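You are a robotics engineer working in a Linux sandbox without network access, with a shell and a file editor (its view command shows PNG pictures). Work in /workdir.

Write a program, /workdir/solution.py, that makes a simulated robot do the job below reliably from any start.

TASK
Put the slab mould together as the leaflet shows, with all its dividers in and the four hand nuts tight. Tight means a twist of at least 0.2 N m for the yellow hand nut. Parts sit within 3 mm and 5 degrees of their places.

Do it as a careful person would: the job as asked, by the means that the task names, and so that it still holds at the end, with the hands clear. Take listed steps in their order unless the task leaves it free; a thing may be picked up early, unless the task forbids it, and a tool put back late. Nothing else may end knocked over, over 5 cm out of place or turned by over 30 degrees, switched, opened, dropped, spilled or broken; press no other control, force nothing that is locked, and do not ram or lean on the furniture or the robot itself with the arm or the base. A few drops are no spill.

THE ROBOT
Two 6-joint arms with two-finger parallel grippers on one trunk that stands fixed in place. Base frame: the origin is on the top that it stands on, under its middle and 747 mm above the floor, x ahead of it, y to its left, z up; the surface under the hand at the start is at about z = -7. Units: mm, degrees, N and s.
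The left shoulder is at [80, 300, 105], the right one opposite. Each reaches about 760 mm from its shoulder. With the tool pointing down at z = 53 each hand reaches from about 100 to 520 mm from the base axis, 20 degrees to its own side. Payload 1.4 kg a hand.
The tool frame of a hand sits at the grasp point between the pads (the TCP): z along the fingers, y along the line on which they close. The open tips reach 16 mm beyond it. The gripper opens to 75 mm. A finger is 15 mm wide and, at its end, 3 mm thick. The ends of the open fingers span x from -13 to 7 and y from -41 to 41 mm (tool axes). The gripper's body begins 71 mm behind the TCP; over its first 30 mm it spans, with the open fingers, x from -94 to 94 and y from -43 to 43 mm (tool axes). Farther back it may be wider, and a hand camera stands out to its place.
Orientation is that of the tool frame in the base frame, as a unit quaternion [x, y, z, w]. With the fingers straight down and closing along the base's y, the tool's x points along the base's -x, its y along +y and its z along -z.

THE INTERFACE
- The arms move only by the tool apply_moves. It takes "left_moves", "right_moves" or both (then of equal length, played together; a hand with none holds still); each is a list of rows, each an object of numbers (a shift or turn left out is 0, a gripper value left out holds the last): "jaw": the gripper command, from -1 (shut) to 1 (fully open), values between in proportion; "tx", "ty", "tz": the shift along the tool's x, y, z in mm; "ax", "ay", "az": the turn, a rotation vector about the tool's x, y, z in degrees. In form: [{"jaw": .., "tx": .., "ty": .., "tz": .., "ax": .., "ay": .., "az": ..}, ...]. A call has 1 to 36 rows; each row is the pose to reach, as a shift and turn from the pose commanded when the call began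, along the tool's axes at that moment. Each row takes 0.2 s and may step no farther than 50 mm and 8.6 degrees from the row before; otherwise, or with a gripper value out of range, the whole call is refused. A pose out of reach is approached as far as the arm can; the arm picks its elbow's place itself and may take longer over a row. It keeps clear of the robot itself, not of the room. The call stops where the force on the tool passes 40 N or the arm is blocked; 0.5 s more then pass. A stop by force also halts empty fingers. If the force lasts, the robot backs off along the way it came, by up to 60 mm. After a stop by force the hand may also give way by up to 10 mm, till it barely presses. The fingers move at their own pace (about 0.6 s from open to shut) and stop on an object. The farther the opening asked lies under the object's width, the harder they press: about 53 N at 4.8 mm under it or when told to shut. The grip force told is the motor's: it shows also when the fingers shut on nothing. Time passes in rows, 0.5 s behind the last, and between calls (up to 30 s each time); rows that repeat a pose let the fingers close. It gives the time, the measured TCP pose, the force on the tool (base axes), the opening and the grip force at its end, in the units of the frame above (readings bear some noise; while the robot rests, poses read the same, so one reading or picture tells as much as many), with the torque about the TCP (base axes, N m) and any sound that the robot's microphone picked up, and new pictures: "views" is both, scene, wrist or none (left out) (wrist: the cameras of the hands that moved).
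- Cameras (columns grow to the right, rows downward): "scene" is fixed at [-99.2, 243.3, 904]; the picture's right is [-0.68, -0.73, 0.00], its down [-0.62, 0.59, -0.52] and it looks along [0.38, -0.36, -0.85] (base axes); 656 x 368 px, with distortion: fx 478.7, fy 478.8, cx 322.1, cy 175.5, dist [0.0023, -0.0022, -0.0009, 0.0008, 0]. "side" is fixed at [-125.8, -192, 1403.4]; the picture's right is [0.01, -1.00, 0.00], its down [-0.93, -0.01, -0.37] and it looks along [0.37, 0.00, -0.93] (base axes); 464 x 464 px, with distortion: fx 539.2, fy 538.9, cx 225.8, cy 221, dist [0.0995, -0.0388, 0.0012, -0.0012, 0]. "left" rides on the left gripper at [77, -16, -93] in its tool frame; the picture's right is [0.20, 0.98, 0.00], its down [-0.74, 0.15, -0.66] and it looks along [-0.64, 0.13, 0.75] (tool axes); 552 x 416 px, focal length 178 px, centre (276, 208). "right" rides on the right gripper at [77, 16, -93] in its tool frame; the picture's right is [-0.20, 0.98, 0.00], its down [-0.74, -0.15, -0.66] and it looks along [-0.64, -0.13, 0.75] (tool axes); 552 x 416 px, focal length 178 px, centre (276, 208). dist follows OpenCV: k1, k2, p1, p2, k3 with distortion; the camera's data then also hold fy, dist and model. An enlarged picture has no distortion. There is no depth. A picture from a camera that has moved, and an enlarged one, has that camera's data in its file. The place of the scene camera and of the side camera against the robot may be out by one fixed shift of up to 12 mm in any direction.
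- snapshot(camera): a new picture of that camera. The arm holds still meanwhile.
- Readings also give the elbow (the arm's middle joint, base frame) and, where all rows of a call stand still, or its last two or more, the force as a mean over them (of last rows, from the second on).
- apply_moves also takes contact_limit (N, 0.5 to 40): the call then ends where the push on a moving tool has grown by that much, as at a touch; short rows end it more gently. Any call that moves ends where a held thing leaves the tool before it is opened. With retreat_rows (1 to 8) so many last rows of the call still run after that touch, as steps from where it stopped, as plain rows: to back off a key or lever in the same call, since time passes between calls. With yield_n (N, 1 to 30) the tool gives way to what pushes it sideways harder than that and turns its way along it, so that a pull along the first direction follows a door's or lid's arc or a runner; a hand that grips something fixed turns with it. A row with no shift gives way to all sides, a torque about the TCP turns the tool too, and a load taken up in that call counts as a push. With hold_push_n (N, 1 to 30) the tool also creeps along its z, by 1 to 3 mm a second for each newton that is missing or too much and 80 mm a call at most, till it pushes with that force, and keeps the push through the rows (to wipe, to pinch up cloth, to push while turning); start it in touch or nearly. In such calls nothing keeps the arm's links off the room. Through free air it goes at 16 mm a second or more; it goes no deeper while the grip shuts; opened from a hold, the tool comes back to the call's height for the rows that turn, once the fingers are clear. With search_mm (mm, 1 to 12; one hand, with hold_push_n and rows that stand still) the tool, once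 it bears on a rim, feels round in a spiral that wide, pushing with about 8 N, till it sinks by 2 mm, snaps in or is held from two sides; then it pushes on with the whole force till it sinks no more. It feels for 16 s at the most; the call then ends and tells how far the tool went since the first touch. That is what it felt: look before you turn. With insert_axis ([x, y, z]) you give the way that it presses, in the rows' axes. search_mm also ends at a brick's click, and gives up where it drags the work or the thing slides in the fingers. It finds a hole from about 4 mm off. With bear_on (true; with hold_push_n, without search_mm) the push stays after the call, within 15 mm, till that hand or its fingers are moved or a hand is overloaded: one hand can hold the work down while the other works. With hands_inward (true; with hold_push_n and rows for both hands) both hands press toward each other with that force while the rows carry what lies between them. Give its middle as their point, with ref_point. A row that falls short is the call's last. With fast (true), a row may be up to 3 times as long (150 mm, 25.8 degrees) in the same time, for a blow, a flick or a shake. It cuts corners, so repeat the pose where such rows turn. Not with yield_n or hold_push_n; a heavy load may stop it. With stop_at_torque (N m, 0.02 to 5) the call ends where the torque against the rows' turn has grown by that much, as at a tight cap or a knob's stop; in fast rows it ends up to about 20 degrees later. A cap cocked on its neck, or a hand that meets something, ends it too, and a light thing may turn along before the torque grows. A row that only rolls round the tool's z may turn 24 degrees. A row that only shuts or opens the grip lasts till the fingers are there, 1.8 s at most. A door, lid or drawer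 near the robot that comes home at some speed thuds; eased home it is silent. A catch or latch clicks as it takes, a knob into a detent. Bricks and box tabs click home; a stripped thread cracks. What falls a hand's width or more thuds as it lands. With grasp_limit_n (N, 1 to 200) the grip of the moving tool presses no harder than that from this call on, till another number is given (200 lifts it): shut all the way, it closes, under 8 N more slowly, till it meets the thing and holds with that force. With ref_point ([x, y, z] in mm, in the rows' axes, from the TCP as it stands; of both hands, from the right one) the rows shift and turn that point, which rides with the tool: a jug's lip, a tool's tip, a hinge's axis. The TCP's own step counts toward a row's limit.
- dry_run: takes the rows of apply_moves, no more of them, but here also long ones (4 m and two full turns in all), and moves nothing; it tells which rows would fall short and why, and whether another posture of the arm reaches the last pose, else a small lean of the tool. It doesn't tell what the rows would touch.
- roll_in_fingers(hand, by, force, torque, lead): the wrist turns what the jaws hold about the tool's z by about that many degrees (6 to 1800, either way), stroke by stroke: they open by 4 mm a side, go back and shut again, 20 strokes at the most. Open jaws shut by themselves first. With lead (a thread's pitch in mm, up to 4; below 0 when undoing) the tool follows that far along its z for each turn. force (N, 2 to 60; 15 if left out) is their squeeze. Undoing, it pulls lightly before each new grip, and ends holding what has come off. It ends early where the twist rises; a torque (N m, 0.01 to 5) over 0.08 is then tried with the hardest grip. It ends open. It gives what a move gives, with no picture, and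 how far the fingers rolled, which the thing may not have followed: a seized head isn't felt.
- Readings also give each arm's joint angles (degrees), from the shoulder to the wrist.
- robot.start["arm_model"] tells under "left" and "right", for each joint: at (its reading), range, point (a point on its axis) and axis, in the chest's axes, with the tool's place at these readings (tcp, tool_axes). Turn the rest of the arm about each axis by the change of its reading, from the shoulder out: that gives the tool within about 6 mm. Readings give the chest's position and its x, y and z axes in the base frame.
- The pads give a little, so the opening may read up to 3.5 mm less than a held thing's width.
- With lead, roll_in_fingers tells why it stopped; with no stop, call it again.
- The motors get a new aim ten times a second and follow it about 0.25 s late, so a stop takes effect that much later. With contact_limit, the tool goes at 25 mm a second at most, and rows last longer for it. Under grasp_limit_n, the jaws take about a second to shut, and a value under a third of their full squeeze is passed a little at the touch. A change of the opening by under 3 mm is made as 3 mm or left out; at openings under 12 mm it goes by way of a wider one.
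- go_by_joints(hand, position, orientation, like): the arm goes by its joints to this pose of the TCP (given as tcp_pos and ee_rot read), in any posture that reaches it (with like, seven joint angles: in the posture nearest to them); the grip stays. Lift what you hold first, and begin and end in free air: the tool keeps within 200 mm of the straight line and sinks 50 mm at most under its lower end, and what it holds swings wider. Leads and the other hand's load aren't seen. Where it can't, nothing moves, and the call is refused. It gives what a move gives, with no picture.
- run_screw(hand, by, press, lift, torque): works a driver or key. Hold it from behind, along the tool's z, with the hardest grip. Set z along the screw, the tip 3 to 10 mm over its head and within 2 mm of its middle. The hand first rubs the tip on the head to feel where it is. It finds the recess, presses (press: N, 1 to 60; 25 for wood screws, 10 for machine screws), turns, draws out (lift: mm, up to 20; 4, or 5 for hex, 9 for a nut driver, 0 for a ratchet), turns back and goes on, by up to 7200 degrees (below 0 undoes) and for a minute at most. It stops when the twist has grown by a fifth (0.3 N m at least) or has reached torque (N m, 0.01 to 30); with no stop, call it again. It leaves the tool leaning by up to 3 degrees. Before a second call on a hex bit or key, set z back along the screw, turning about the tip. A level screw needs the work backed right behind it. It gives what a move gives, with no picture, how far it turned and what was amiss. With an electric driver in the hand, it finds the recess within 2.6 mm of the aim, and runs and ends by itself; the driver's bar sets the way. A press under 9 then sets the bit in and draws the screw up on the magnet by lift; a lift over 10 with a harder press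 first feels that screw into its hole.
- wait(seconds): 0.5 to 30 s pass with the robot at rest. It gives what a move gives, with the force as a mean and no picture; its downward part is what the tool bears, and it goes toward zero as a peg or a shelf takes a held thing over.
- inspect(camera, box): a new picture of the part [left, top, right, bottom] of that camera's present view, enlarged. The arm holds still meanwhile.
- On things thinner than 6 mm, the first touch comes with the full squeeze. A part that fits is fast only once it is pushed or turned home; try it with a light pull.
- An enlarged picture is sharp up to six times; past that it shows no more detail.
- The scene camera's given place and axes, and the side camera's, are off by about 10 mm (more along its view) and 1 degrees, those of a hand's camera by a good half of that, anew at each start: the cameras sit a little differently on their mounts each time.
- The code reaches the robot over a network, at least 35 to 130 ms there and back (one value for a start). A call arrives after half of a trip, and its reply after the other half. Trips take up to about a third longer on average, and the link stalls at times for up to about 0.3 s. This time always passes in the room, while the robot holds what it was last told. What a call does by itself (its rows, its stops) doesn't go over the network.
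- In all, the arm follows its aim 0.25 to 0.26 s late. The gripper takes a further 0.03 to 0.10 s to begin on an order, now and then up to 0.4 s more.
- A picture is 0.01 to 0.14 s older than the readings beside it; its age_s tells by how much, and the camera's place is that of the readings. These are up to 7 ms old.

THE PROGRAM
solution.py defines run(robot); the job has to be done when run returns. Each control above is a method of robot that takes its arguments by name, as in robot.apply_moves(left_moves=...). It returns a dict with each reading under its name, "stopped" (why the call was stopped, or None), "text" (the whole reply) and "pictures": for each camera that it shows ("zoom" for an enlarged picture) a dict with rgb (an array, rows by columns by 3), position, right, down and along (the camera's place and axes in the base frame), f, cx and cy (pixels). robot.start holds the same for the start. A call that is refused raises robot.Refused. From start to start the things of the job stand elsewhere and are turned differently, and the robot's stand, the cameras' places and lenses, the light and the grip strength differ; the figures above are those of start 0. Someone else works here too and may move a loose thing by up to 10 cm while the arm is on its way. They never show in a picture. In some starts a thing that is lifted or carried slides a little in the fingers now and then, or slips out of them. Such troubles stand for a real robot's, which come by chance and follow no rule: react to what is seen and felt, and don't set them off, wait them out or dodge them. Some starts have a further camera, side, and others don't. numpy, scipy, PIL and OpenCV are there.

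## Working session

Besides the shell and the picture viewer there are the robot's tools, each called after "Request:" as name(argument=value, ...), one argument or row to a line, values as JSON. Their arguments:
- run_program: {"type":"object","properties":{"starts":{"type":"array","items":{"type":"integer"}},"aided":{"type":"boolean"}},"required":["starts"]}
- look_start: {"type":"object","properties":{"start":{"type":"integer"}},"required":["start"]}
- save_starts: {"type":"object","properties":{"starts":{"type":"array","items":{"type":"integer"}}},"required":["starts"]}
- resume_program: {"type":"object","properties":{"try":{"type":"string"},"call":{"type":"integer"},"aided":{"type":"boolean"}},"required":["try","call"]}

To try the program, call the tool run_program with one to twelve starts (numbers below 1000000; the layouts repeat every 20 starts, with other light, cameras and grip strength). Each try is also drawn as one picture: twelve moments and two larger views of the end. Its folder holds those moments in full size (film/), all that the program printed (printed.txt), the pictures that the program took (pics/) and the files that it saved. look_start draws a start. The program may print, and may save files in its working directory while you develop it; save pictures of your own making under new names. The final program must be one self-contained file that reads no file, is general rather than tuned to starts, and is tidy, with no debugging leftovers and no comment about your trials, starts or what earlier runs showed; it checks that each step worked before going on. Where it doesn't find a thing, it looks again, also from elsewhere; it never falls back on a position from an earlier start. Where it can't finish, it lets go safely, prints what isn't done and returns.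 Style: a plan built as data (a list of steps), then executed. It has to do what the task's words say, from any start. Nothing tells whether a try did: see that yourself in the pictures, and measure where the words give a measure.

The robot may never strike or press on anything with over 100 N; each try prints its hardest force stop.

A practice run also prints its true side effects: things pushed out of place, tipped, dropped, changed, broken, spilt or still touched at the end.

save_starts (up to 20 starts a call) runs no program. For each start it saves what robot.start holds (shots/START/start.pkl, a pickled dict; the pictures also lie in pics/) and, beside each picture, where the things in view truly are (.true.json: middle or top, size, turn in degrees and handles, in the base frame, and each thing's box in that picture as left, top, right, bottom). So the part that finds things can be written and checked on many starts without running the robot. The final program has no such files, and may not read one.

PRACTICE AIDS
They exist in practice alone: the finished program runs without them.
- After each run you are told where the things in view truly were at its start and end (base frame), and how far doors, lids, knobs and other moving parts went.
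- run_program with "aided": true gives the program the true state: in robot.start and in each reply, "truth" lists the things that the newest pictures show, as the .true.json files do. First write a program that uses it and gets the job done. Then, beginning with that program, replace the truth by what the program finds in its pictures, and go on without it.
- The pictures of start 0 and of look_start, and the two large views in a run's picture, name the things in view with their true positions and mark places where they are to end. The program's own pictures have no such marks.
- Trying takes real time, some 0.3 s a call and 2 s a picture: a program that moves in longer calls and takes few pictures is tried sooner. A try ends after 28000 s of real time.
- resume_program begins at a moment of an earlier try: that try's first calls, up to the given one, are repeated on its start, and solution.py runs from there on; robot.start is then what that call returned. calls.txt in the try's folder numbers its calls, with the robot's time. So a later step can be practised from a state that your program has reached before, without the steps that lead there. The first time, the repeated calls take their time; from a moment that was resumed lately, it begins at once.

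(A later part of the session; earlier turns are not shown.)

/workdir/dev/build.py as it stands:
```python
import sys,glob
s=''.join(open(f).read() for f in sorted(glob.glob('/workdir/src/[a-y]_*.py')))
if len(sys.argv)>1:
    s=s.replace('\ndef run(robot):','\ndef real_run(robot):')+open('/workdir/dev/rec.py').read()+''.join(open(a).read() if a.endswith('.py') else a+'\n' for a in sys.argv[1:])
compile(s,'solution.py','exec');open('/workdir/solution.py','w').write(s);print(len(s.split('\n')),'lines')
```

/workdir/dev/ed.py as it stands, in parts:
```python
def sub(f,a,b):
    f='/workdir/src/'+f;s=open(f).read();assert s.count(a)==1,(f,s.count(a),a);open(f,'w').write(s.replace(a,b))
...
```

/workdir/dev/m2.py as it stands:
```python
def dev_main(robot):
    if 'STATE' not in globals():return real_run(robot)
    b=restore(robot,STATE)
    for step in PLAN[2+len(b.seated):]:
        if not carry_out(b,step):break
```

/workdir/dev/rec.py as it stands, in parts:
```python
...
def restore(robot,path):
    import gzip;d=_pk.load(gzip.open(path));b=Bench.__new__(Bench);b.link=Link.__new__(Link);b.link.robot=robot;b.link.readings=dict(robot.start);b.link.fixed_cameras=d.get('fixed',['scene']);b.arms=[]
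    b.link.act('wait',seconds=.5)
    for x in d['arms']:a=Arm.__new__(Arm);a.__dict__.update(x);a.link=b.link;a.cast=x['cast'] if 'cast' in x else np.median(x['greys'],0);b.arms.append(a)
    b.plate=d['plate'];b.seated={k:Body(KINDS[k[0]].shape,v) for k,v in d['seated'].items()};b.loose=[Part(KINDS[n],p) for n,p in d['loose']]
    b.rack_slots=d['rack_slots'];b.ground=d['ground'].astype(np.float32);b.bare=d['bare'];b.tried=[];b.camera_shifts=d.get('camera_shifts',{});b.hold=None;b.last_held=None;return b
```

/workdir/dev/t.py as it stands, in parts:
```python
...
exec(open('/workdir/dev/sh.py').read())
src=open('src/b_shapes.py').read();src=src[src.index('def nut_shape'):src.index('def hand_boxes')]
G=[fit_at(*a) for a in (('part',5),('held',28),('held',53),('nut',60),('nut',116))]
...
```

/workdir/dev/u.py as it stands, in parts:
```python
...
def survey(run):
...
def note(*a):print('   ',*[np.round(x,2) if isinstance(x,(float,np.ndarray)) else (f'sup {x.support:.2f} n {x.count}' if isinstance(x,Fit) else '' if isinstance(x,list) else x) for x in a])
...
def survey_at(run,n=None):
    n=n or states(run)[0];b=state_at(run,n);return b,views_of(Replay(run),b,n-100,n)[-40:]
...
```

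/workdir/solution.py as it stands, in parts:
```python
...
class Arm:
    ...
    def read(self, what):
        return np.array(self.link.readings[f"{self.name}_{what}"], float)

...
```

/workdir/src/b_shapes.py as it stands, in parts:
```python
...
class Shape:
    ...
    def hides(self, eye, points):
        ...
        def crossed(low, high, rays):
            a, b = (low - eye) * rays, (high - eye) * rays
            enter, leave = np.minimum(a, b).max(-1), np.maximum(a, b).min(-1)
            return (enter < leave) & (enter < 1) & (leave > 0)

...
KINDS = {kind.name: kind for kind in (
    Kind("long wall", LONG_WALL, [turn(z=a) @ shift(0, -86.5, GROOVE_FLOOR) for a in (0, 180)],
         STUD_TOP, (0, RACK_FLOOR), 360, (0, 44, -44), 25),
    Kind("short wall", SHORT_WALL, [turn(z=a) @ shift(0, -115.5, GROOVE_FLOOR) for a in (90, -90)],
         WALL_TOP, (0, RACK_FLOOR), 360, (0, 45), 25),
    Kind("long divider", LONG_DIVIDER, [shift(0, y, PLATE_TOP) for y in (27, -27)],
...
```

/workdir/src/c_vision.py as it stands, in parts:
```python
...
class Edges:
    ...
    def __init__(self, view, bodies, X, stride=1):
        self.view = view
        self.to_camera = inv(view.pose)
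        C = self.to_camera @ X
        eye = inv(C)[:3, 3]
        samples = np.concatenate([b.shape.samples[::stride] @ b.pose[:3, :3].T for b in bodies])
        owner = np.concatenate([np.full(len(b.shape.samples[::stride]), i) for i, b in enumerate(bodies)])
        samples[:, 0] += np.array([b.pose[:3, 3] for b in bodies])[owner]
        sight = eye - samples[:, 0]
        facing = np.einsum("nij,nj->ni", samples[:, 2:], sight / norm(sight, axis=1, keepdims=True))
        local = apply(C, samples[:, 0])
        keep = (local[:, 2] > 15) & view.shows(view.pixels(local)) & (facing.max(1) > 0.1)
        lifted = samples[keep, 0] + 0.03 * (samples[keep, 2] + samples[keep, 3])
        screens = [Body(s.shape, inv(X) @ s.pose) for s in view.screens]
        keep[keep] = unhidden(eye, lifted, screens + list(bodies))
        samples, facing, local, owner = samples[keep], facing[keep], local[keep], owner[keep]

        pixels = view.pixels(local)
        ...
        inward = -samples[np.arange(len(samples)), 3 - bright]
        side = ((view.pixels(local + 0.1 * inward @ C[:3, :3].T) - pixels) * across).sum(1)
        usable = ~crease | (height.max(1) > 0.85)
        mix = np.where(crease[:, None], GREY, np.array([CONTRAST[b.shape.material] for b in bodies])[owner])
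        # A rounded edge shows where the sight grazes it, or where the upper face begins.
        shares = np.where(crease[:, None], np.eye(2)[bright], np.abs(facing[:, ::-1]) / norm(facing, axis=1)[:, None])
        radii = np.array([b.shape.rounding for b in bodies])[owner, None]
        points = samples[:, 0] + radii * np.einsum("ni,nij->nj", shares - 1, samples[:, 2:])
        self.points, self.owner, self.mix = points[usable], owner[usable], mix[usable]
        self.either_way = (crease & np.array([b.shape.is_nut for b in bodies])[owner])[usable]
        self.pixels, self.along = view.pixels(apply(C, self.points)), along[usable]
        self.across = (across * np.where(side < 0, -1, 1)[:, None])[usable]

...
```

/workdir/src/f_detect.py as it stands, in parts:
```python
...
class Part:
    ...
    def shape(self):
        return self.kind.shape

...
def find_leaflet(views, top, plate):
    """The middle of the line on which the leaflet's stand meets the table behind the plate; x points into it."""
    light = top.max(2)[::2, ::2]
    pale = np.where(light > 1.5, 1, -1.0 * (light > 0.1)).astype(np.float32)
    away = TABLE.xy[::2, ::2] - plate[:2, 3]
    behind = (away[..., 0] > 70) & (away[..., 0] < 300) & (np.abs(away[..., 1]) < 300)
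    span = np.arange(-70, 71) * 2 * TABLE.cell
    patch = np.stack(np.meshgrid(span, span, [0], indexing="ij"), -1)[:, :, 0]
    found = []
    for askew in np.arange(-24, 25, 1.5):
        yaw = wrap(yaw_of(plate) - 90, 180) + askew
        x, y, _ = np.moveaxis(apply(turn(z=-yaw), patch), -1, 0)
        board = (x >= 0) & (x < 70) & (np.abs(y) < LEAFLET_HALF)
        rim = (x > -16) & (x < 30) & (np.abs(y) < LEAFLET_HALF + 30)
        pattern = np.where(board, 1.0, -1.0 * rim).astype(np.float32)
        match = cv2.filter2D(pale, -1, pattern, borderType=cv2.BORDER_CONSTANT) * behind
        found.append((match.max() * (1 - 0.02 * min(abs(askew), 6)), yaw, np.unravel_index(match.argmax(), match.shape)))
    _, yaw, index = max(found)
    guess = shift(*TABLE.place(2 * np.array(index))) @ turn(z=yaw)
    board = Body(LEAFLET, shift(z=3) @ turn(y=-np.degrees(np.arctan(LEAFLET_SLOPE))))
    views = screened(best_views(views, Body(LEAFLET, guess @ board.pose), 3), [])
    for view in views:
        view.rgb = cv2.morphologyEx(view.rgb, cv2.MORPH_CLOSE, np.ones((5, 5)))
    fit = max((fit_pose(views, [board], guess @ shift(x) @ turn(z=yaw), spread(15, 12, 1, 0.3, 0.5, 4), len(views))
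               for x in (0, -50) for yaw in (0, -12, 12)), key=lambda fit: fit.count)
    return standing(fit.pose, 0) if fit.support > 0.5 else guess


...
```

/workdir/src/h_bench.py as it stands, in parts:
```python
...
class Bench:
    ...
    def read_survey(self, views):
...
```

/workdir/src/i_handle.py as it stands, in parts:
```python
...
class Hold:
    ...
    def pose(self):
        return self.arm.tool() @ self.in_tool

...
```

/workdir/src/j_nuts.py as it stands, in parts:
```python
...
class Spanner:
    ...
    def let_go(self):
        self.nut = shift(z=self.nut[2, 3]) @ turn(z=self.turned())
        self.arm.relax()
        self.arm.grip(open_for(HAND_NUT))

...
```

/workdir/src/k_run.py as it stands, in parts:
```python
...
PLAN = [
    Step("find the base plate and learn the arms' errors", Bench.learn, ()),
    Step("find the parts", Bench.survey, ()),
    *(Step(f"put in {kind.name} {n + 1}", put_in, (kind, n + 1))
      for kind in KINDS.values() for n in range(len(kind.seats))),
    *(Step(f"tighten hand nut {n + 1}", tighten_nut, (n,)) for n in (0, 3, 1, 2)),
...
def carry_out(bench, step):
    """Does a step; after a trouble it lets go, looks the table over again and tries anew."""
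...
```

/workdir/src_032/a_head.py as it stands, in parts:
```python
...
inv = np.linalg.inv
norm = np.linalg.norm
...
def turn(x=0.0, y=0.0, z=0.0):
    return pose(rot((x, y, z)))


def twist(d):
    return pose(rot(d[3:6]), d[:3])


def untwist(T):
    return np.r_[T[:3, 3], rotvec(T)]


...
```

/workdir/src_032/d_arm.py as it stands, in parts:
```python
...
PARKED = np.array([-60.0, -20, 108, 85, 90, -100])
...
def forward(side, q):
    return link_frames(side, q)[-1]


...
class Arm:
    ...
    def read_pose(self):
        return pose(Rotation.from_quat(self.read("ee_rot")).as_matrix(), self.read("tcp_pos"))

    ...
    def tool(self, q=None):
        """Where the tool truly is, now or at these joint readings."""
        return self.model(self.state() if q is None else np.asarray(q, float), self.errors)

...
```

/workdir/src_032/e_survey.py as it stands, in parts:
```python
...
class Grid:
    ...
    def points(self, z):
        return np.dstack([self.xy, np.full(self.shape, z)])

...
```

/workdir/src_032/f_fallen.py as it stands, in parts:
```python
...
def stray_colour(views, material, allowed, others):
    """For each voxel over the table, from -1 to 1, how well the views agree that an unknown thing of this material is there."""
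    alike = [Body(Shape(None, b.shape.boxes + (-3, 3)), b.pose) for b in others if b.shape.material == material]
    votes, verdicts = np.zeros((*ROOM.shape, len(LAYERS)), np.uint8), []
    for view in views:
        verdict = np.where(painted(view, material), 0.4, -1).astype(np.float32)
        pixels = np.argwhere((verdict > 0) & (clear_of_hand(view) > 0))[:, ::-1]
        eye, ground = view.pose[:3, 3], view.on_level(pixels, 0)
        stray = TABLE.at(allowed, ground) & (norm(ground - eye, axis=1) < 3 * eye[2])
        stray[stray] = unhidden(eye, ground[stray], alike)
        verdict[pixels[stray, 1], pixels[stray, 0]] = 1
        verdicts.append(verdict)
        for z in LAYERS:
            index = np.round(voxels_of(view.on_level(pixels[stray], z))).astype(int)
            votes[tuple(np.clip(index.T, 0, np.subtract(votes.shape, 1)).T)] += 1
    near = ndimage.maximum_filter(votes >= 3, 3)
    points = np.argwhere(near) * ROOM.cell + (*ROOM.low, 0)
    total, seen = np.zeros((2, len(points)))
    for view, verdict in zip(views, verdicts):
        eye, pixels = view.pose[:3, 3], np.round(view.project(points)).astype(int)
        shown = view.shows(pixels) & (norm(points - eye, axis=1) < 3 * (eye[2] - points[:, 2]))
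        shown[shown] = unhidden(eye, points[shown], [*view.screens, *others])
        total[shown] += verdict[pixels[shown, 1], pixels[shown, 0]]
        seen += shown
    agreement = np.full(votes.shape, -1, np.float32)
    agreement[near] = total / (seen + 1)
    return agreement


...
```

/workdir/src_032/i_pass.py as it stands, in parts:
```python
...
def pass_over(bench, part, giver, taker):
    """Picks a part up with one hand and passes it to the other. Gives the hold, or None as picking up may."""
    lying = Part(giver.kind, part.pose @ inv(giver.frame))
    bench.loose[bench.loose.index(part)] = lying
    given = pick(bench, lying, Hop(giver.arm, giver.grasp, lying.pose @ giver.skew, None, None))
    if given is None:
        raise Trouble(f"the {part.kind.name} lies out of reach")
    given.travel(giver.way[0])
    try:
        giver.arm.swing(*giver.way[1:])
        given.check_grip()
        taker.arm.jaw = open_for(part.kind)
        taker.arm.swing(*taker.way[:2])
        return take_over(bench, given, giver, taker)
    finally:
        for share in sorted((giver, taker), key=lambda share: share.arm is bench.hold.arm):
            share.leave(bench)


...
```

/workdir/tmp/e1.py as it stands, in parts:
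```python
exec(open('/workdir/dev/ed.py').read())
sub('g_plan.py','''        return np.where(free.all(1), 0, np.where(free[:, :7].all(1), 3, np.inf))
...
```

```bash
cd /workdir && grep -v "mould\|sight sup\| down" runs/034_start113/notes.txt | cut -c1-200 | head -90
```

```text
1 hop long divider left [  0.     0.    37.92  10.99  -0.   179.66] 0 [225.5  -99.27  20.  ]
6 part sup 0.83 n 176 sd [0.41 0.26 0.58 0.36 0.38 0.07] [-0.35  0.78  0.35 -0.17 -0.12  0.03]
11 gripped 3.2 [-1.07 -0.    1.28 -0.    0.33 -0.  ]
22 held 0.65 [-0.78 -0.36  1.17 -0.42 -0.5  -0.01]
33 held 0.61 [-0.78 -0.33  1.29 -0.38 -0.46 -0.03]
33 lined up [ 1.21 -0.43 43.98  1.21 -0.44 43.77]
43 held 0.65 [-0.71 -0.45  0.9  -0.36 -0.45  0.09]
43 at mouth [ 0.51 -0.31 -9.4   0.51 -1.57 -9.13] [ 0.9 -1.3 -0.1]
56 held 0.65 [-0.21 -0.35  0.99 -0.31 -1.21  0.11]
56 end [ 0.36 -0.13  1.88  0.36 -0.28  0.09]
69 left [ 0.56 -0.29 -0.46  0.56  0.46 -0.45]
69 === STATE put in long divider 1 749.9
69 hop long divider left [  0.     0.    38.65  23.49  -0.   178.46] 1 [ 280.18 -102.05   20.  ]
73 part sup 0.86 n 208 sd [0.48 0.26 0.52 0.36 0.34 0.07] [-0.16 -0.4   0.33 -0.12 -0.24  0.07]
78 gripped 3.1 [-1.11 -0.    0.78 -0.    0.39 -0.  ]
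90 held 0.68 [-0.81 -0.11  1.38 -0.55  0.23 -0.19]
101 held 0.71 [-0.97 -0.22  1.46 -0.46  0.27 -0.19]
101 lined up [-0.35  0.02 45.87 -0.34  0.16 46.99]
111 held 0.64 [-0.5  -0.14  1.66 -0.47 -0.13 -0.15]
111 at mouth [-0.07 -0.23 -4.85 -0.07  0.04 -4.89] [0.6 0.8 1. ]
125 held 0.7 [-0.66 -0.09  1.48 -0.25 -0.21  0.01]
125 end [-0.62  0.05  0.64 -0.61 -0.87  1.22]
138 left [ 0.5  -0.06 -0.47  0.5  -0.25 -0.58]
138 === STATE put in long divider 2 811.4
138 hop short divider left [  2.    -0.    39.65  23.49  -0.   178.46] 2 [256.93 -34.83  20.  ]
142 part sup 0.98 n 240 sd [0.2  0.24 0.86 0.29 0.23 0.06] [-0.94 -3.49  0.59 -0.12  0.32  0.15]
147 gripped 3.1 [-0.32 -0.   -0.07 -0.    0.06 -0.  ]
158 held 0.79 [-0.49 -0.22  0.34 -0.24  0.79 -0.24]
169 held 0.82 [-0.48 -0.17  0.28 -0.19  0.72 -0.25]
169 lined up [ 0.08  0.59 44.6   0.08  0.89 44.72]
179 held 0.82 [-0.69 -0.13  0.13 -0.11  0.94 -0.39]
179 at mouth [-0.87  0.2  -8.09 -0.87  0.13 -6.89] [ 0.6 -0.6  1. ]
193 held 0.94 [-0.2  -0.21 -0.15 -0.08  0.38 -0.17]
193 end [-0.54  0.49 -0.16 -0.53 -0.26 -0.1 ]
205 left [-0.46  0.45 -0.23 -0.46 -0.26 -0.19]
205 === STATE put in short divider 1 872.0
205 hop short divider left [  2.    -0.    39.65  23.49  -0.   178.46] 0 [255.   -78.28  20.  ]
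209 part sup 0.96 n 243 sd [0.22 0.2  0.82 0.23 0.26 0.07] [-0.69 -4.97  0.38 -0.16  0.2   0.4 ]
214 gripped 3.1 [ 0.13  0.   -0.24  0.   -0.04  0.  ]
225 held 0.86 [ 0.36 -0.29 -0.12 -0.18 -0.08 -0.05]
236 held 0.88 [ 0.28 -0.23 -0.09 -0.18 -0.05 -0.1 ]
236 lined up [ 0.99 -0.66 45.62  0.99 -0.41 45.55]
246 held 0.81 [-0.03 -0.24 -0.4  -0.12  0.34 -0.2 ]
246 at mouth [-1.21 -0.29 -7.28 -1.21 -0.44 -6.04] [0.  0.2 0.3]
259 held 0.92 [ 0.02 -0.22 -0.02 -0.06  0.38 -0.21]
259 end [-0.9  -0.12 -0.43 -0.9   0.19  0.29]
272 left [-0.4  -0.33 -0.14 -0.4  -0.25 -0.25]
272 === STATE put in short divider 2 931.9
272 hop short divider left [  2.    -0.    39.65  23.49  -0.   178.46] 1 [ 252.99 -122.18   20.  ]
277 part sup 0.96 n 241 sd [0.19 0.25 0.88 0.29 0.22 0.06] [-0.78 -5.29  0.4  -0.05  0.29  0.3 ]
282 gripped 3.1 [-0.52 -0.    0.77 -0.    0.25 -0.  ]
293 held 0.85 [-0.6  -0.18  0.83 -0.1   0.33 -0.07]
304 held 0.86 [-0.58 -0.15  0.99 -0.12  0.29 -0.06]
304 lined up [-0.12 -0.65 44.61 -0.11 -1.06 44.51]
314 held 0.87 [-0.48 -0.15  1.22 -0.2   0.28 -0.05]
314 at mouth [ 0.67 -0.23 -8.45  0.67 -0.72 -9.16] [ 0.7 -1.9  0.2]
328 held 0.97 [-1.81 -0.96  0.3  -0.09 -0.01  0.16]
328 end [-1.43 -0.67 -0.45 -1.43 -1.28 -0.86]
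340 left [ 0.1  -0.14 -0.21  0.1  -0.32 -0.56]
340 === STATE put in short divider 3 992.5
340 hop short divider right [50.  0. 38.  0. -0.  0.] 3 [ 250.42 -166.18   20.  ]
346 part sup 0.92 n 257 sd [0.14 0.1  0.75 0.14 0.42 0.09] [ 0.96 -7.31  0.06 -0.23  0.03  0.23]
351 part sup 0.91 n 157 sd [1.34 0.32 1.21 0.43 0.45 0.08] [-1.33  0.48  0.94 -0.05  0.09 -0.1 ]
356 gripped 3.4 [-0.55 -0.   -1.49  0.   -0.15  0.  ]
368 held 0.87 [-1.17 -0.43 -0.49  0.07 -0.37  0.12]
379 held 0.84 [-1.09 -0.37 -0.49 -0.09 -0.58  0.22]
379 lined up [ 0.59 -0.45 45.41  0.59 -0.36 44.62]
389 held 0.84 [-1.09 -0.35 -0.62 -0.02 -0.56  0.24]
389 at mouth [ 0.05  0.31 -5.99  0.05  0.46 -6.15] [0.3 1.3 0.7]
402 held 0.99 [-0.99 -0.31 -1.28 -0.03  0.05  0.17]
402 end [ 0.04  0.36 -0.56  0.05  0.73  0.29]
415 left [-0.18  0.22 -0.38 -0.18  0.55 -0.14]
415 === STATE put in short divider 4 1070.6
```

```bash
cd /workdir && cat > dev/m7.py <<'E'
def dev_main(robot):
    b=restore(robot,'/workdir/runs/032_start123/state_360.gz')
    for a in b.arms:a.aim=forward(a.side,PARKED);a.trim=np.zeros(6);a.jaw=14.
    a=b.arms[1];a.aim=a.read_pose();a.jaw=0.
    b.last_held=Part(KINDS['long wall'],a.tool()@inv(twist([0,0,41.92,10.99,0,179.66])@turn(y=180)))
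    let_go(b);b.survey(-10)
    for p in b.loose:note('! loose',p.kind.name,p.pose[:3,3],p.pose[:3,0],b.last_held.pose[:3,0])
    for step in PLAN[2+len(b.seated):][:1]:
        if not carry_out(b,step):break
E
python3 dev/build.py dev/m7.py
```

```text
2806 lines
```

Request:
resume_program(
  try="032_start123",
  call=483,
)

```text
start 123: the program ran to its end; ended at 886 s after 179 calls; force stops 0; side effects: none; picture: runs/035_start123/film.png
truly, at the start (base frame, mm): long mould wall middle [338.0, -291.0, 23.0], turned 2.0 degrees; short mould wall middle [457.0, -342.0, 15.0], turned 173.0 degrees; long mould wall middle [336.0, -249.0, 23.0], turned 2.0 degrees; short mould wall middle [333.0, -165.0, 23.0], turned 2.0 degrees; long divider middle [311.0, 451.0, 19.0], turned 5.0 degrees; long divider middle [313.0, 420.0, 19.0], turned 5.0 degrees; short divider middle [316.0, 388.0, 19.0], turned 5.0 degrees; short divider middle [319.0, 356.0, 19.0], turned 5.0 degrees; short divider middle [322.0, 324.0, 19.0], turned 5.0 degrees; short divider middle [324.0, 292.0, 19.0], turned 5.0 degrees; clamp bar middle [390.0, -503.0, -3.0], turned 165.0 degrees; clamp bar middle [367.0, -401.0, -3.0], turned -1.0 degrees; yellow hand nut middle [401.0, 519.0, -3.0], turned -130.0 degrees; yellow hand nut middle [158.0, 514.0, -3.0], turned -147.0 degrees; yellow hand nut middle [611.0, 316.0, -3.0], turned 92.0 degrees; yellow hand nut middle [465.0, 517.0, -3.0], turned 111.0 degrees
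truly, at the end (base frame, mm): long mould wall middle [381.0, 47.0, 27.0], turned 90.0 degrees; short mould wall middle [457.0, -342.0, 15.0], turned 173.0 degrees; long mould wall middle [209.0, 46.0, 27.0], turned -90.0 degrees; short mould wall middle [333.0, -165.0, 23.0], turned 2.0 degrees; long divider middle [311.0, 451.0, 19.0], turned 5.0 degrees; long divider middle [313.0, 420.0, 19.0], turned 5.0 degrees; short divider middle [316.0, 388.0, 19.0], turned 5.0 degrees; short divider middle [319.0, 356.0, 19.0], turned 5.0 degrees; short divider middle [322.0, 324.0, 19.0], turned 5.0 degrees; short divider middle [324.0, 292.0, 19.0], turned 5.0 degrees; clamp bar middle [390.0, -503.0, -3.0], turned 165.0 degrees; clamp bar middle [367.0, -401.0, -3.0], turned -1.0 degrees; yellow hand nut middle [401.0, 519.0, -3.0], turned -130.0 degrees; yellow hand nut middle [158.0, 514.0, -3.0], turned -147.0 degrees; yellow hand nut middle [611.0, 316.0, -3.0], turned 92.0 degrees; yellow hand nut middle [465.0, 517.0, -3.0], turned 111.0 degrees
real s 212 cpu 37 calls 179
```

```bash
cd /workdir && grep -v "mould\|sight sup\| down" runs/035_start123/notes.txt | cut -c1-200 | head -50
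```

```text
88 ! in seat long wall 1 0.26 346 [ 0.21 -2.99 51.68 -0.49  0.33  0.02]
88 ! fallen long wall 0.93 [ 113.78 -401.68   11.64] [-0.01 -1.    0.01]
88 ! loose short wall [ 423.11 -332.85    0.  ] [-0.99  0.14  0.  ] [-0.28  0.96 -0.  ]
88 ! loose short wall [ 302.4  -152.52    8.  ] [1.   0.02 0.  ] [-0.28  0.96 -0.  ]
88 ! loose long divider [293.08 463.66   8.  ] [1.   0.07 0.  ] [-0.28  0.96 -0.  ]
88 ! loose long divider [295.79 432.26   8.  ] [1.   0.07 0.  ] [-0.28  0.96 -0.  ]
88 ! loose short divider [303.09 303.94   8.  ] [1.   0.07 0.  ] [-0.28  0.96 -0.  ]
88 ! loose short divider [296.82 399.43   8.  ] [1.   0.07 0.  ] [-0.28  0.96 -0.  ]
88 ! loose short divider [299.29 368.12   8.  ] [1.   0.07 0.  ] [-0.28  0.96 -0.  ]
88 ! loose short divider [301.5  336.33   8.  ] [1.   0.07 0.  ] [-0.28  0.96 -0.  ]
88 ! loose clamp bar [ 353.33 -491.37    0.  ] [-0.96  0.28  0.  ] [-0.28  0.96 -0.  ]
88 ! loose clamp bar [ 332.51 -389.6     0.  ] [-1.    0.05  0.  ] [-0.28  0.96 -0.  ]
88 ! loose hand nut [448.39 526.51   0.  ] [0.94 0.34 0.  ] [-0.28  0.96 -0.  ]
88 ! loose hand nut [589.79 322.36   0.  ] [1.   0.02 0.  ] [-0.28  0.96 -0.  ]
88 ! loose hand nut [384.55 529.62   0.  ] [0.95 0.32 0.  ] [-0.28  0.96 -0.  ]
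88 ! loose hand nut [141.82 529.14   0.  ] [1.   0.04 0.  ] [-0.28  0.96 -0.  ]
88 ! loose long wall [ 161.78 -401.18   11.92] [-0.01  1.    0.01] [-0.28  0.96 -0.  ]
88 hop long wall pass right [  0.     0.    18.42  10.99  -0.   179.66] [44.    0.   41.92  0.   -7.    0.  ] [  52.7   -18.03  116.32   42.6    83.75 -106.97] [32.18 13.35 83.06 47.91 45.33 20.67] 1
92 part sup 1.00 n 217 sd [1.52 0.11 0.26 0.45 0.2  0.05] [-0.94 -1.02 -2.99  0.05  0.44 -0.02]
97 gripped 47.5 [-0.18 -0.    0.88 -0.    0.16 -0.  ]
104 offered sup 0.73 n 122 sd [0.58 0.2  0.99 0.22 0.37 0.12] [-0.43  7.18 -0.07 -0.55 -0.01  1.09]
109 offered sup 0.64 n 95 sd [0.54 0.97 0.83 1.13 0.3  0.09] [-0.04 -0.54 -0.06 -0.19 -0.03  0.06]
114 taken 14.6 47.3 [-1.5 -0.6  0.6]
129 held 0.85 [ 0.49  0.05 -0.84  0.06 -1.92 -0.01]
140 held 0.85 [ 0.53  0.05 -0.94  0.08 -1.99 -0.02]
140 lined up [ 0.35  0.57 71.76  0.35  1.17 72.46]
150 held 0.81 [ 0.84  0.07 -1.22  0.27 -2.07  0.03]
150 at mouth [ 1.83  0.3  -6.98  1.84  0.33 -8.31] [ 0.  -0.4 -1.9]
166 held 0.84 [-1.74 -0.46 -0.08 -0.28 -1.92  0.1 ]
166 end [-2.43 -0.34  3.01 -2.43 -0.34  2.7 ]
179 left [ 0.04  0.12  0.26  0.04 -0.31  0.1 ]
179 === STATE put in long wall 2 884.9
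```

```bash
cd /workdir && cat > /tmp/e.py <<'E'
exec(open('/workdir/dev/ed.py').read())
sub('f_fallen.py','"""For each voxel over the table, from -1 to 1, how well the views agree that an unknown thing of this material is there."""','"""For each voxel, from -1 to 1, how well the views agree that an unknown thing of this material is there."""')
sub('i_pass.py','Gives the hold, or None as picking up may."""','Gives that hand\'s hold."""')
sub('f_detect.py',"""        found.append((match.max() * (1 - 0.02 * min(abs(askew), 6)), yaw, np.unravel_index(match.argmax(), match.shape)))
""","""        score = match.max() * (1 - 0.02 * min(abs(askew), 6))
        found.append((score, yaw, np.unravel_index(match.argmax(), match.shape)))
""")
E
python3 /tmp/e.py
python3 - <<'E'
s=open('/workdir/dev/build.py').read()
s=s.replace("compile(s,","else:\n    import re;s=re.sub(r'(?m)^ +(note|dump)\\(.*\\n','',s)\ncompile(s,")
open('/workdir/dev/build.py','w').write(s)
E
cat > dev/lint.py <<'E'
import ast,re,builtins,symtable
s=open('/workdir/solution.py').read();t=ast.parse(s)
for i,l in enumerate(s.split('\n')):
    if len(l)>120 or l!=l.rstrip():print('long',i+1,len(l))
loads={n.id for n in ast.walk(t) if isinstance(n,ast.Name) and isinstance(n.ctx,ast.Load)}
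attrs={n.attr for n in ast.walk(t) if isinstance(n,ast.Attribute) and isinstance(n.ctx,ast.Load)}
top=symtable.symtable(s,'s','exec');G={x.get_name() for x in top.get_symbols() if x.is_assigned() or x.is_imported() or x.is_namespace()}
print('unused globals',G-loads)
def walk(tb):
    for x in tb.get_symbols():
        if x.is_global() and x.get_name() not in G and not hasattr(builtins,x.get_name()):print('undefined',tb.get_name(),x.get_name())
        if tb.get_type()=='function' and x.is_local() and x.get_name() in G:print('shadows',tb.get_name(),x.get_name())
    for c in tb.get_children():walk(c)
walk(top)
for n in ast.walk(t):
    if isinstance(n,ast.ClassDef):
        for f in n.body:
            if isinstance(f,ast.FunctionDef) and f.name not in attrs and f.name!='__init__':print('unused method',n.name,f.name)
    if isinstance(n,ast.Attribute) and isinstance(n.ctx,ast.Store) and n.attr not in attrs:print('unused attr',n.attr)
    if isinstance(n,ast.FunctionDef):
        L={m.id for m in ast.walk(n) if isinstance(m,ast.Name) and isinstance(m.ctx,ast.Load)}
        S={m.id for m in ast.walk(n) if isinstance(m,ast.Name) and isinstance(m.ctx,ast.Store)}|{a.arg for a in n.args.args}
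        if S-L-{'_'}:print('unused local',n.name,S-L-{'_'})
E
python3 dev/build.py && python3 dev/lint.py; ls dev
```

```text
2707 lines
unused globals {'run'}
shadows shift x
shadows shift y
shadows shift z
shadows turn x
shadows turn y
shadows turn z
shadows __init__ x
shadows __init__ y
shadows __init__ z
shadows __init__ a
shadows _box_edges a
shadows crossed a
shadows crossed enter
shadows strip x
shadows long_divider_shape x
shadows long_divider_shape z
shadows nut_shape a
shadows nut_shape z
shadows on_level z
shadows __init__ sight
shadows fit_widely x
shadows genexpr y
shadows genexpr y
shadows hinge a
shadows room_to_robot a
shadows view box
shadows view box
shadows look box
shadows steps a
shadows __init__ a
shadows points z
shadows plate_in x
shadows plate_in y
shadows colour_cast x
shadows colour_cast y
shadows plate_viewpoints x
shadows plate_viewpoints y
shadows plate_viewpoints z
shadows fingertip_viewpoints z
shadows __init__ kind
shadows coloured stray
shadows clear_of_hand box
shadows laid_flat z
shadows top_view z
shadows confirm kind
shadows lambda z
shadows overlap a
shadows find_parts kind
shadows mould_guesses x
shadows mould_guesses y
shadows find_leaflet x
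shadows find_leaflet y
shadows genexpr x
shadows beyond_sides x
shadows beyond_sides y
shadows beyond_far_edge x
shadows stray_colour stray
shadows stray_colour z
shadows fit_anyhow kind
shadows fit_anyhow z
shadows find_fallen kind
shadows box_points box
shadows box_points a
shadows open_for kind
shadows hover_rise kind
shadows __init__ box
shadows route x
shadows route y
shadows route z
shadows grasps_of kind
shadows skews_of kind
shadows first_turn_costs z
shadows plan a
shadows first_block a
shadows free_seats kind
shadows missing kind
shadows goals kind
shadows travel a
shadows look_in_seats kind
shadows genexpr z
shadows look_for_fallen kind
shadows read_survey x
shadows read_survey y
shadows read_survey kind
shadows onlookers box
shadows genexpr a
shadows stops x
shadows stops y
shadows choose kind
shadows release kind
shadows feel_in x
shadows feel_in y
shadows rolled kind
shadows rolled x
shadows __init__ kind
shadows givers_for kind
shadows plan_pass kind
shadows fetch kind
shadows fit_part kind
shadows find_stud x
shadows find_stud y
shadows find_stud z
shadows start_nut kind
shadows start_nut z
shadows best_stroke z
shadows put_in kind
shadows genexpr kind
shadows put_back z
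unused attr owner
arm0.py
at.py
bare.py
build.py
cat2.py
ctx.sh
det.py
dry.py
dv.py
ed.py
fake.py
fd.py
ff.py
ff.sh
fl.py
fp.py
geo2.py
geo_base.py
k5.py
k6.py
kin0.py
len.py
len2.py
lint.py
m.py
m1.py
m2.py
m3.py
m4.py
m5.py
m6.py
m7.py
mont.py
pert.py
pg.py
pl.py
plan.py
pp.py
rec.py
sh.py
sm.py
t.py
tw.py
u.py
vis0.py
```

```bash
cd /workdir && cat > /tmp/e.py <<'E'
exec(open('/workdir/dev/ed.py').read())
sub('c_vision.py',"self.points, self.owner, self.mix = points[usable], owner[usable], mix[usable]","self.points, self.mix = points[usable], mix[usable]")
sub('c_vision.py',"sight = eye - samples[:, 0]","to_eye = eye - samples[:, 0]")
sub('c_vision.py',"sight / norm(sight, axis=1, keepdims=True))","to_eye / norm(to_eye, axis=1, keepdims=True))")
sub('b_shapes.py',"""enter, leave = np.minimum(a, b).max(-1), np.maximum(a, b).min(-1)
            return (enter < leave) & (enter < 1) & (leave > 0)""","""first, last = np.minimum(a, b).max(-1), np.maximum(a, b).min(-1)
            return (first < last) & (first < 1) & (last > 0)""")
E
python3 /tmp/e.py; sed -i 's/\bstray(/drift(/' src/d_arm.py; grep -n "drift(\|[^_a]stray(" src/*; sed -i "s/and x.get_name() in G:print('shadows'/and x.get_name() in G-set('xyza')-{'kind','box'}:print('shadows'/" dev/lint.py; python3 dev/build.py && python3 dev/lint.py
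cat > dev/rs.py <<'E'
exec(open('/workdir/dev/u.py').read())
_c=confirm
def confirm(views,kind,guess):
    r=_c(views,kind,guess);SUP.setdefault(kind.name,[]).append(round(r[0],2));return r
for run_ in sys.argv[1:]:
    SUP={};b,V=survey_at(run_);old=b.loose;b.loose=[p for p in old if p.shape.width>6]
    for k in ('long divider','short divider'):b.loose=[p for p in b.loose if 'wall' in p.kind.name or 'divider' in p.kind.name]
    b.read_survey(V)
    print(run_,len(old),len(b.loose),'max move',round(max(min(norm((p.pose-o.pose)[:3,3]) for o in old) for p in b.loose),1),SUP['long divider'],SUP['short divider'])
E
python3 dev/rs.py 032_start11{2,3,4,5,6,7} > /tmp/a.txt & python3 dev/rs.py 032_start1{18,19,20,21,22,23}; wait; cat /tmp/a.txt
```

```text
src/d_arm.py:121:def drift(side, q, offsets):
src/d_arm.py:205:        T[..., :3, 3] += drift(self.side, q, errors[6:12])
src/d_arm.py:233:            aim[..., :3, 3] = goal[..., :3, 3] - drift(self.side, q, self.errors[6:12])
2707 lines
unused globals {'run'}
032_start118 16 16 max move 2.4 [0.63, 0.75, 0.75, 0.86] [0.91, 0.88, 0.76, 0.81]
032_start119 16 16 max move 0.6 [0.84, 0.86] [0.91, 0.86, 0.9, 0.86]
032_start120 16 16 max move 3.6 [0.83, 0.79] [0.82, 0.86, 0.79, 0.89]
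032_start121 16 16 max move 9.1 [0.89, 0.77] [0.88, 0.84, 0.79, 0.89]
032_start122 16 16 max move 1.2 [0.82, 0.74, 0.77] [0.93, 0.85, 0.91, 0.85]
032_start123 16 16 max move 2.0 [0.78, 0.83] [0.91, 0.89, 0.85, 0.89]
032_start112 16 16 max move 0.7 [0.8, 0.8] [0.92, 0.89, 0.9, 0.89]
032_start113 16 16 max move 0.8 [0.76, 0.67, 0.67] [0.86, 0.87, 0.86, 0.75]
032_start114 16 16 max move 1.0 [0.79, 0.76] [0.9, 0.89, 0.87, 0.88]
032_start115 16 16 max move 1.5 [0.72, 0.83, 0.72] [0.9, 0.82, 0.92, 0.92]
032_start116 16 16 max move 1.4 [0.68, 0.81, 0.68] [0.88, 0.85, 0.86, 0.86]
032_start117 16 16 max move 2.0 [0.74, 0.75, 0.74] [0.88, 0.86, 0.79, 0.86]
```

```bash
cd /workdir && cat >> dev/rs.py <<'E'
    for p in b.loose:
        o=min(old,key=lambda o:norm((p.pose-o.pose)[:3,3]))
        if norm((p.pose-o.pose)[:3,3])>2:print(p.kind.name,o.pose[:3,3],untwist(inv(o.pose)@p.pose))
E
python3 dev/rs.py 032_start121 032_start120; grep -A1 "hop long div\|hop short div\|hop clamp" runs/032_start121/notes.txt | cut -c1-150; python3 dev/build.py dev/m2.py; cp -r src src_036
```

```text
032_start121 16 16 max move 9.1 [0.89, 0.77] [0.88, 0.84, 0.79, 0.89]
short divider [390.27 319.     8.  ] [-1.58 -1.7   0.    0.    0.    0.15]
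hand nut [587.07 475.88   0.  ] [ 5.23  7.39  0.    0.    0.   -3.07]
032_start120 16 16 max move 3.6 [0.83, 0.79] [0.82, 0.86, 0.79, 0.89]
clamp bar [ 312.75 -666.06    0.  ] [ 0.77  1.99  0.    0.    0.   -0.31]
hand nut [662.46 129.58   0.  ] [-3.56  0.06  0.    0.    0.   -0.59]
488 hop long divider left [ 0.    0.   37.92  0.   -7.    0.  ] 0 [286.08  61.62  20.  ]
492 part sup 0.82 n 265 sd [0.11 0.25 0.39 0.36 0.22 0.06] [ 3.41  1.02 -0.05 -0.07 -0.09 -0.08]
--
556 hop long divider left [ 0.    0.   37.92  0.   -7.    0.  ] 1 [340.07  60.06  20.  ]
560 part sup 0.81 n 289 sd [0.1  0.13 0.36 0.16 0.21 0.06] [ 3.25  3.15 -0.46  0.16 -0.21  0.2 ]
--
622 hop short divider left [-2.    0.   38.92  0.   -7.    0.  ] 3 [312.32  -5.7   20.  ]
626 part sup 0.97 n 214 sd [0.27 0.26 0.91 0.29 0.27 0.08] [ 4.05  2.47 -0.79  0.03 -0.27 -0.05]
--
690 hop short divider left [-2.    0.   38.92  0.   -7.    0.  ] 1 [312.53  38.5   20.  ]
694 part sup 0.98 n 213 sd [0.28 0.25 0.87 0.29 0.26 0.08] [ 3.69  2.06 -0.82 -0.08 -0.34  0.11]
--
758 hop short divider left [ -2.     0.    39.65   0.   -15.     0.  ] 2 [313.52 126.63  20.  ]
762 part sup 0.97 n 225 sd [0.32 0.23 0.83 0.26 0.25 0.07] [ 0.1  -1.2  -1.17  0.03 -0.43 -0.29]
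--
823 hop short divider left [ -2.     0.    39.65   0.   -15.     0.  ] 0 [313.06  83.33  20.  ]
827 part sup 0.92 n 205 sd [0.37 0.24 0.94 0.25 0.27 0.08] [ 4.47  1.66 -1.11 -0.   -0.43 -0.08]
--
891 hop clamp bar right [  0.     0.    18.42  10.99  -0.   179.66] 0 [226.27  62.25  60.  ]
896 part sup 0.97 n 188 sd [1.93 0.15 0.41 0.44 0.29 0.08] [ 4.99  1.21  1.11  0.07  0.73 -0.04]
--
959 hop clamp bar right [-70.     0.    19.15   0.   -15.     0.  ] 1 [399.41  60.21  60.  ]
963 part sup 0.97 n 251 sd [0.08 0.16 0.35 0.43 0.14 0.06] [-0.82 -0.66  1.19 -0.16 -0.16 -0.14]
2803 lines
```

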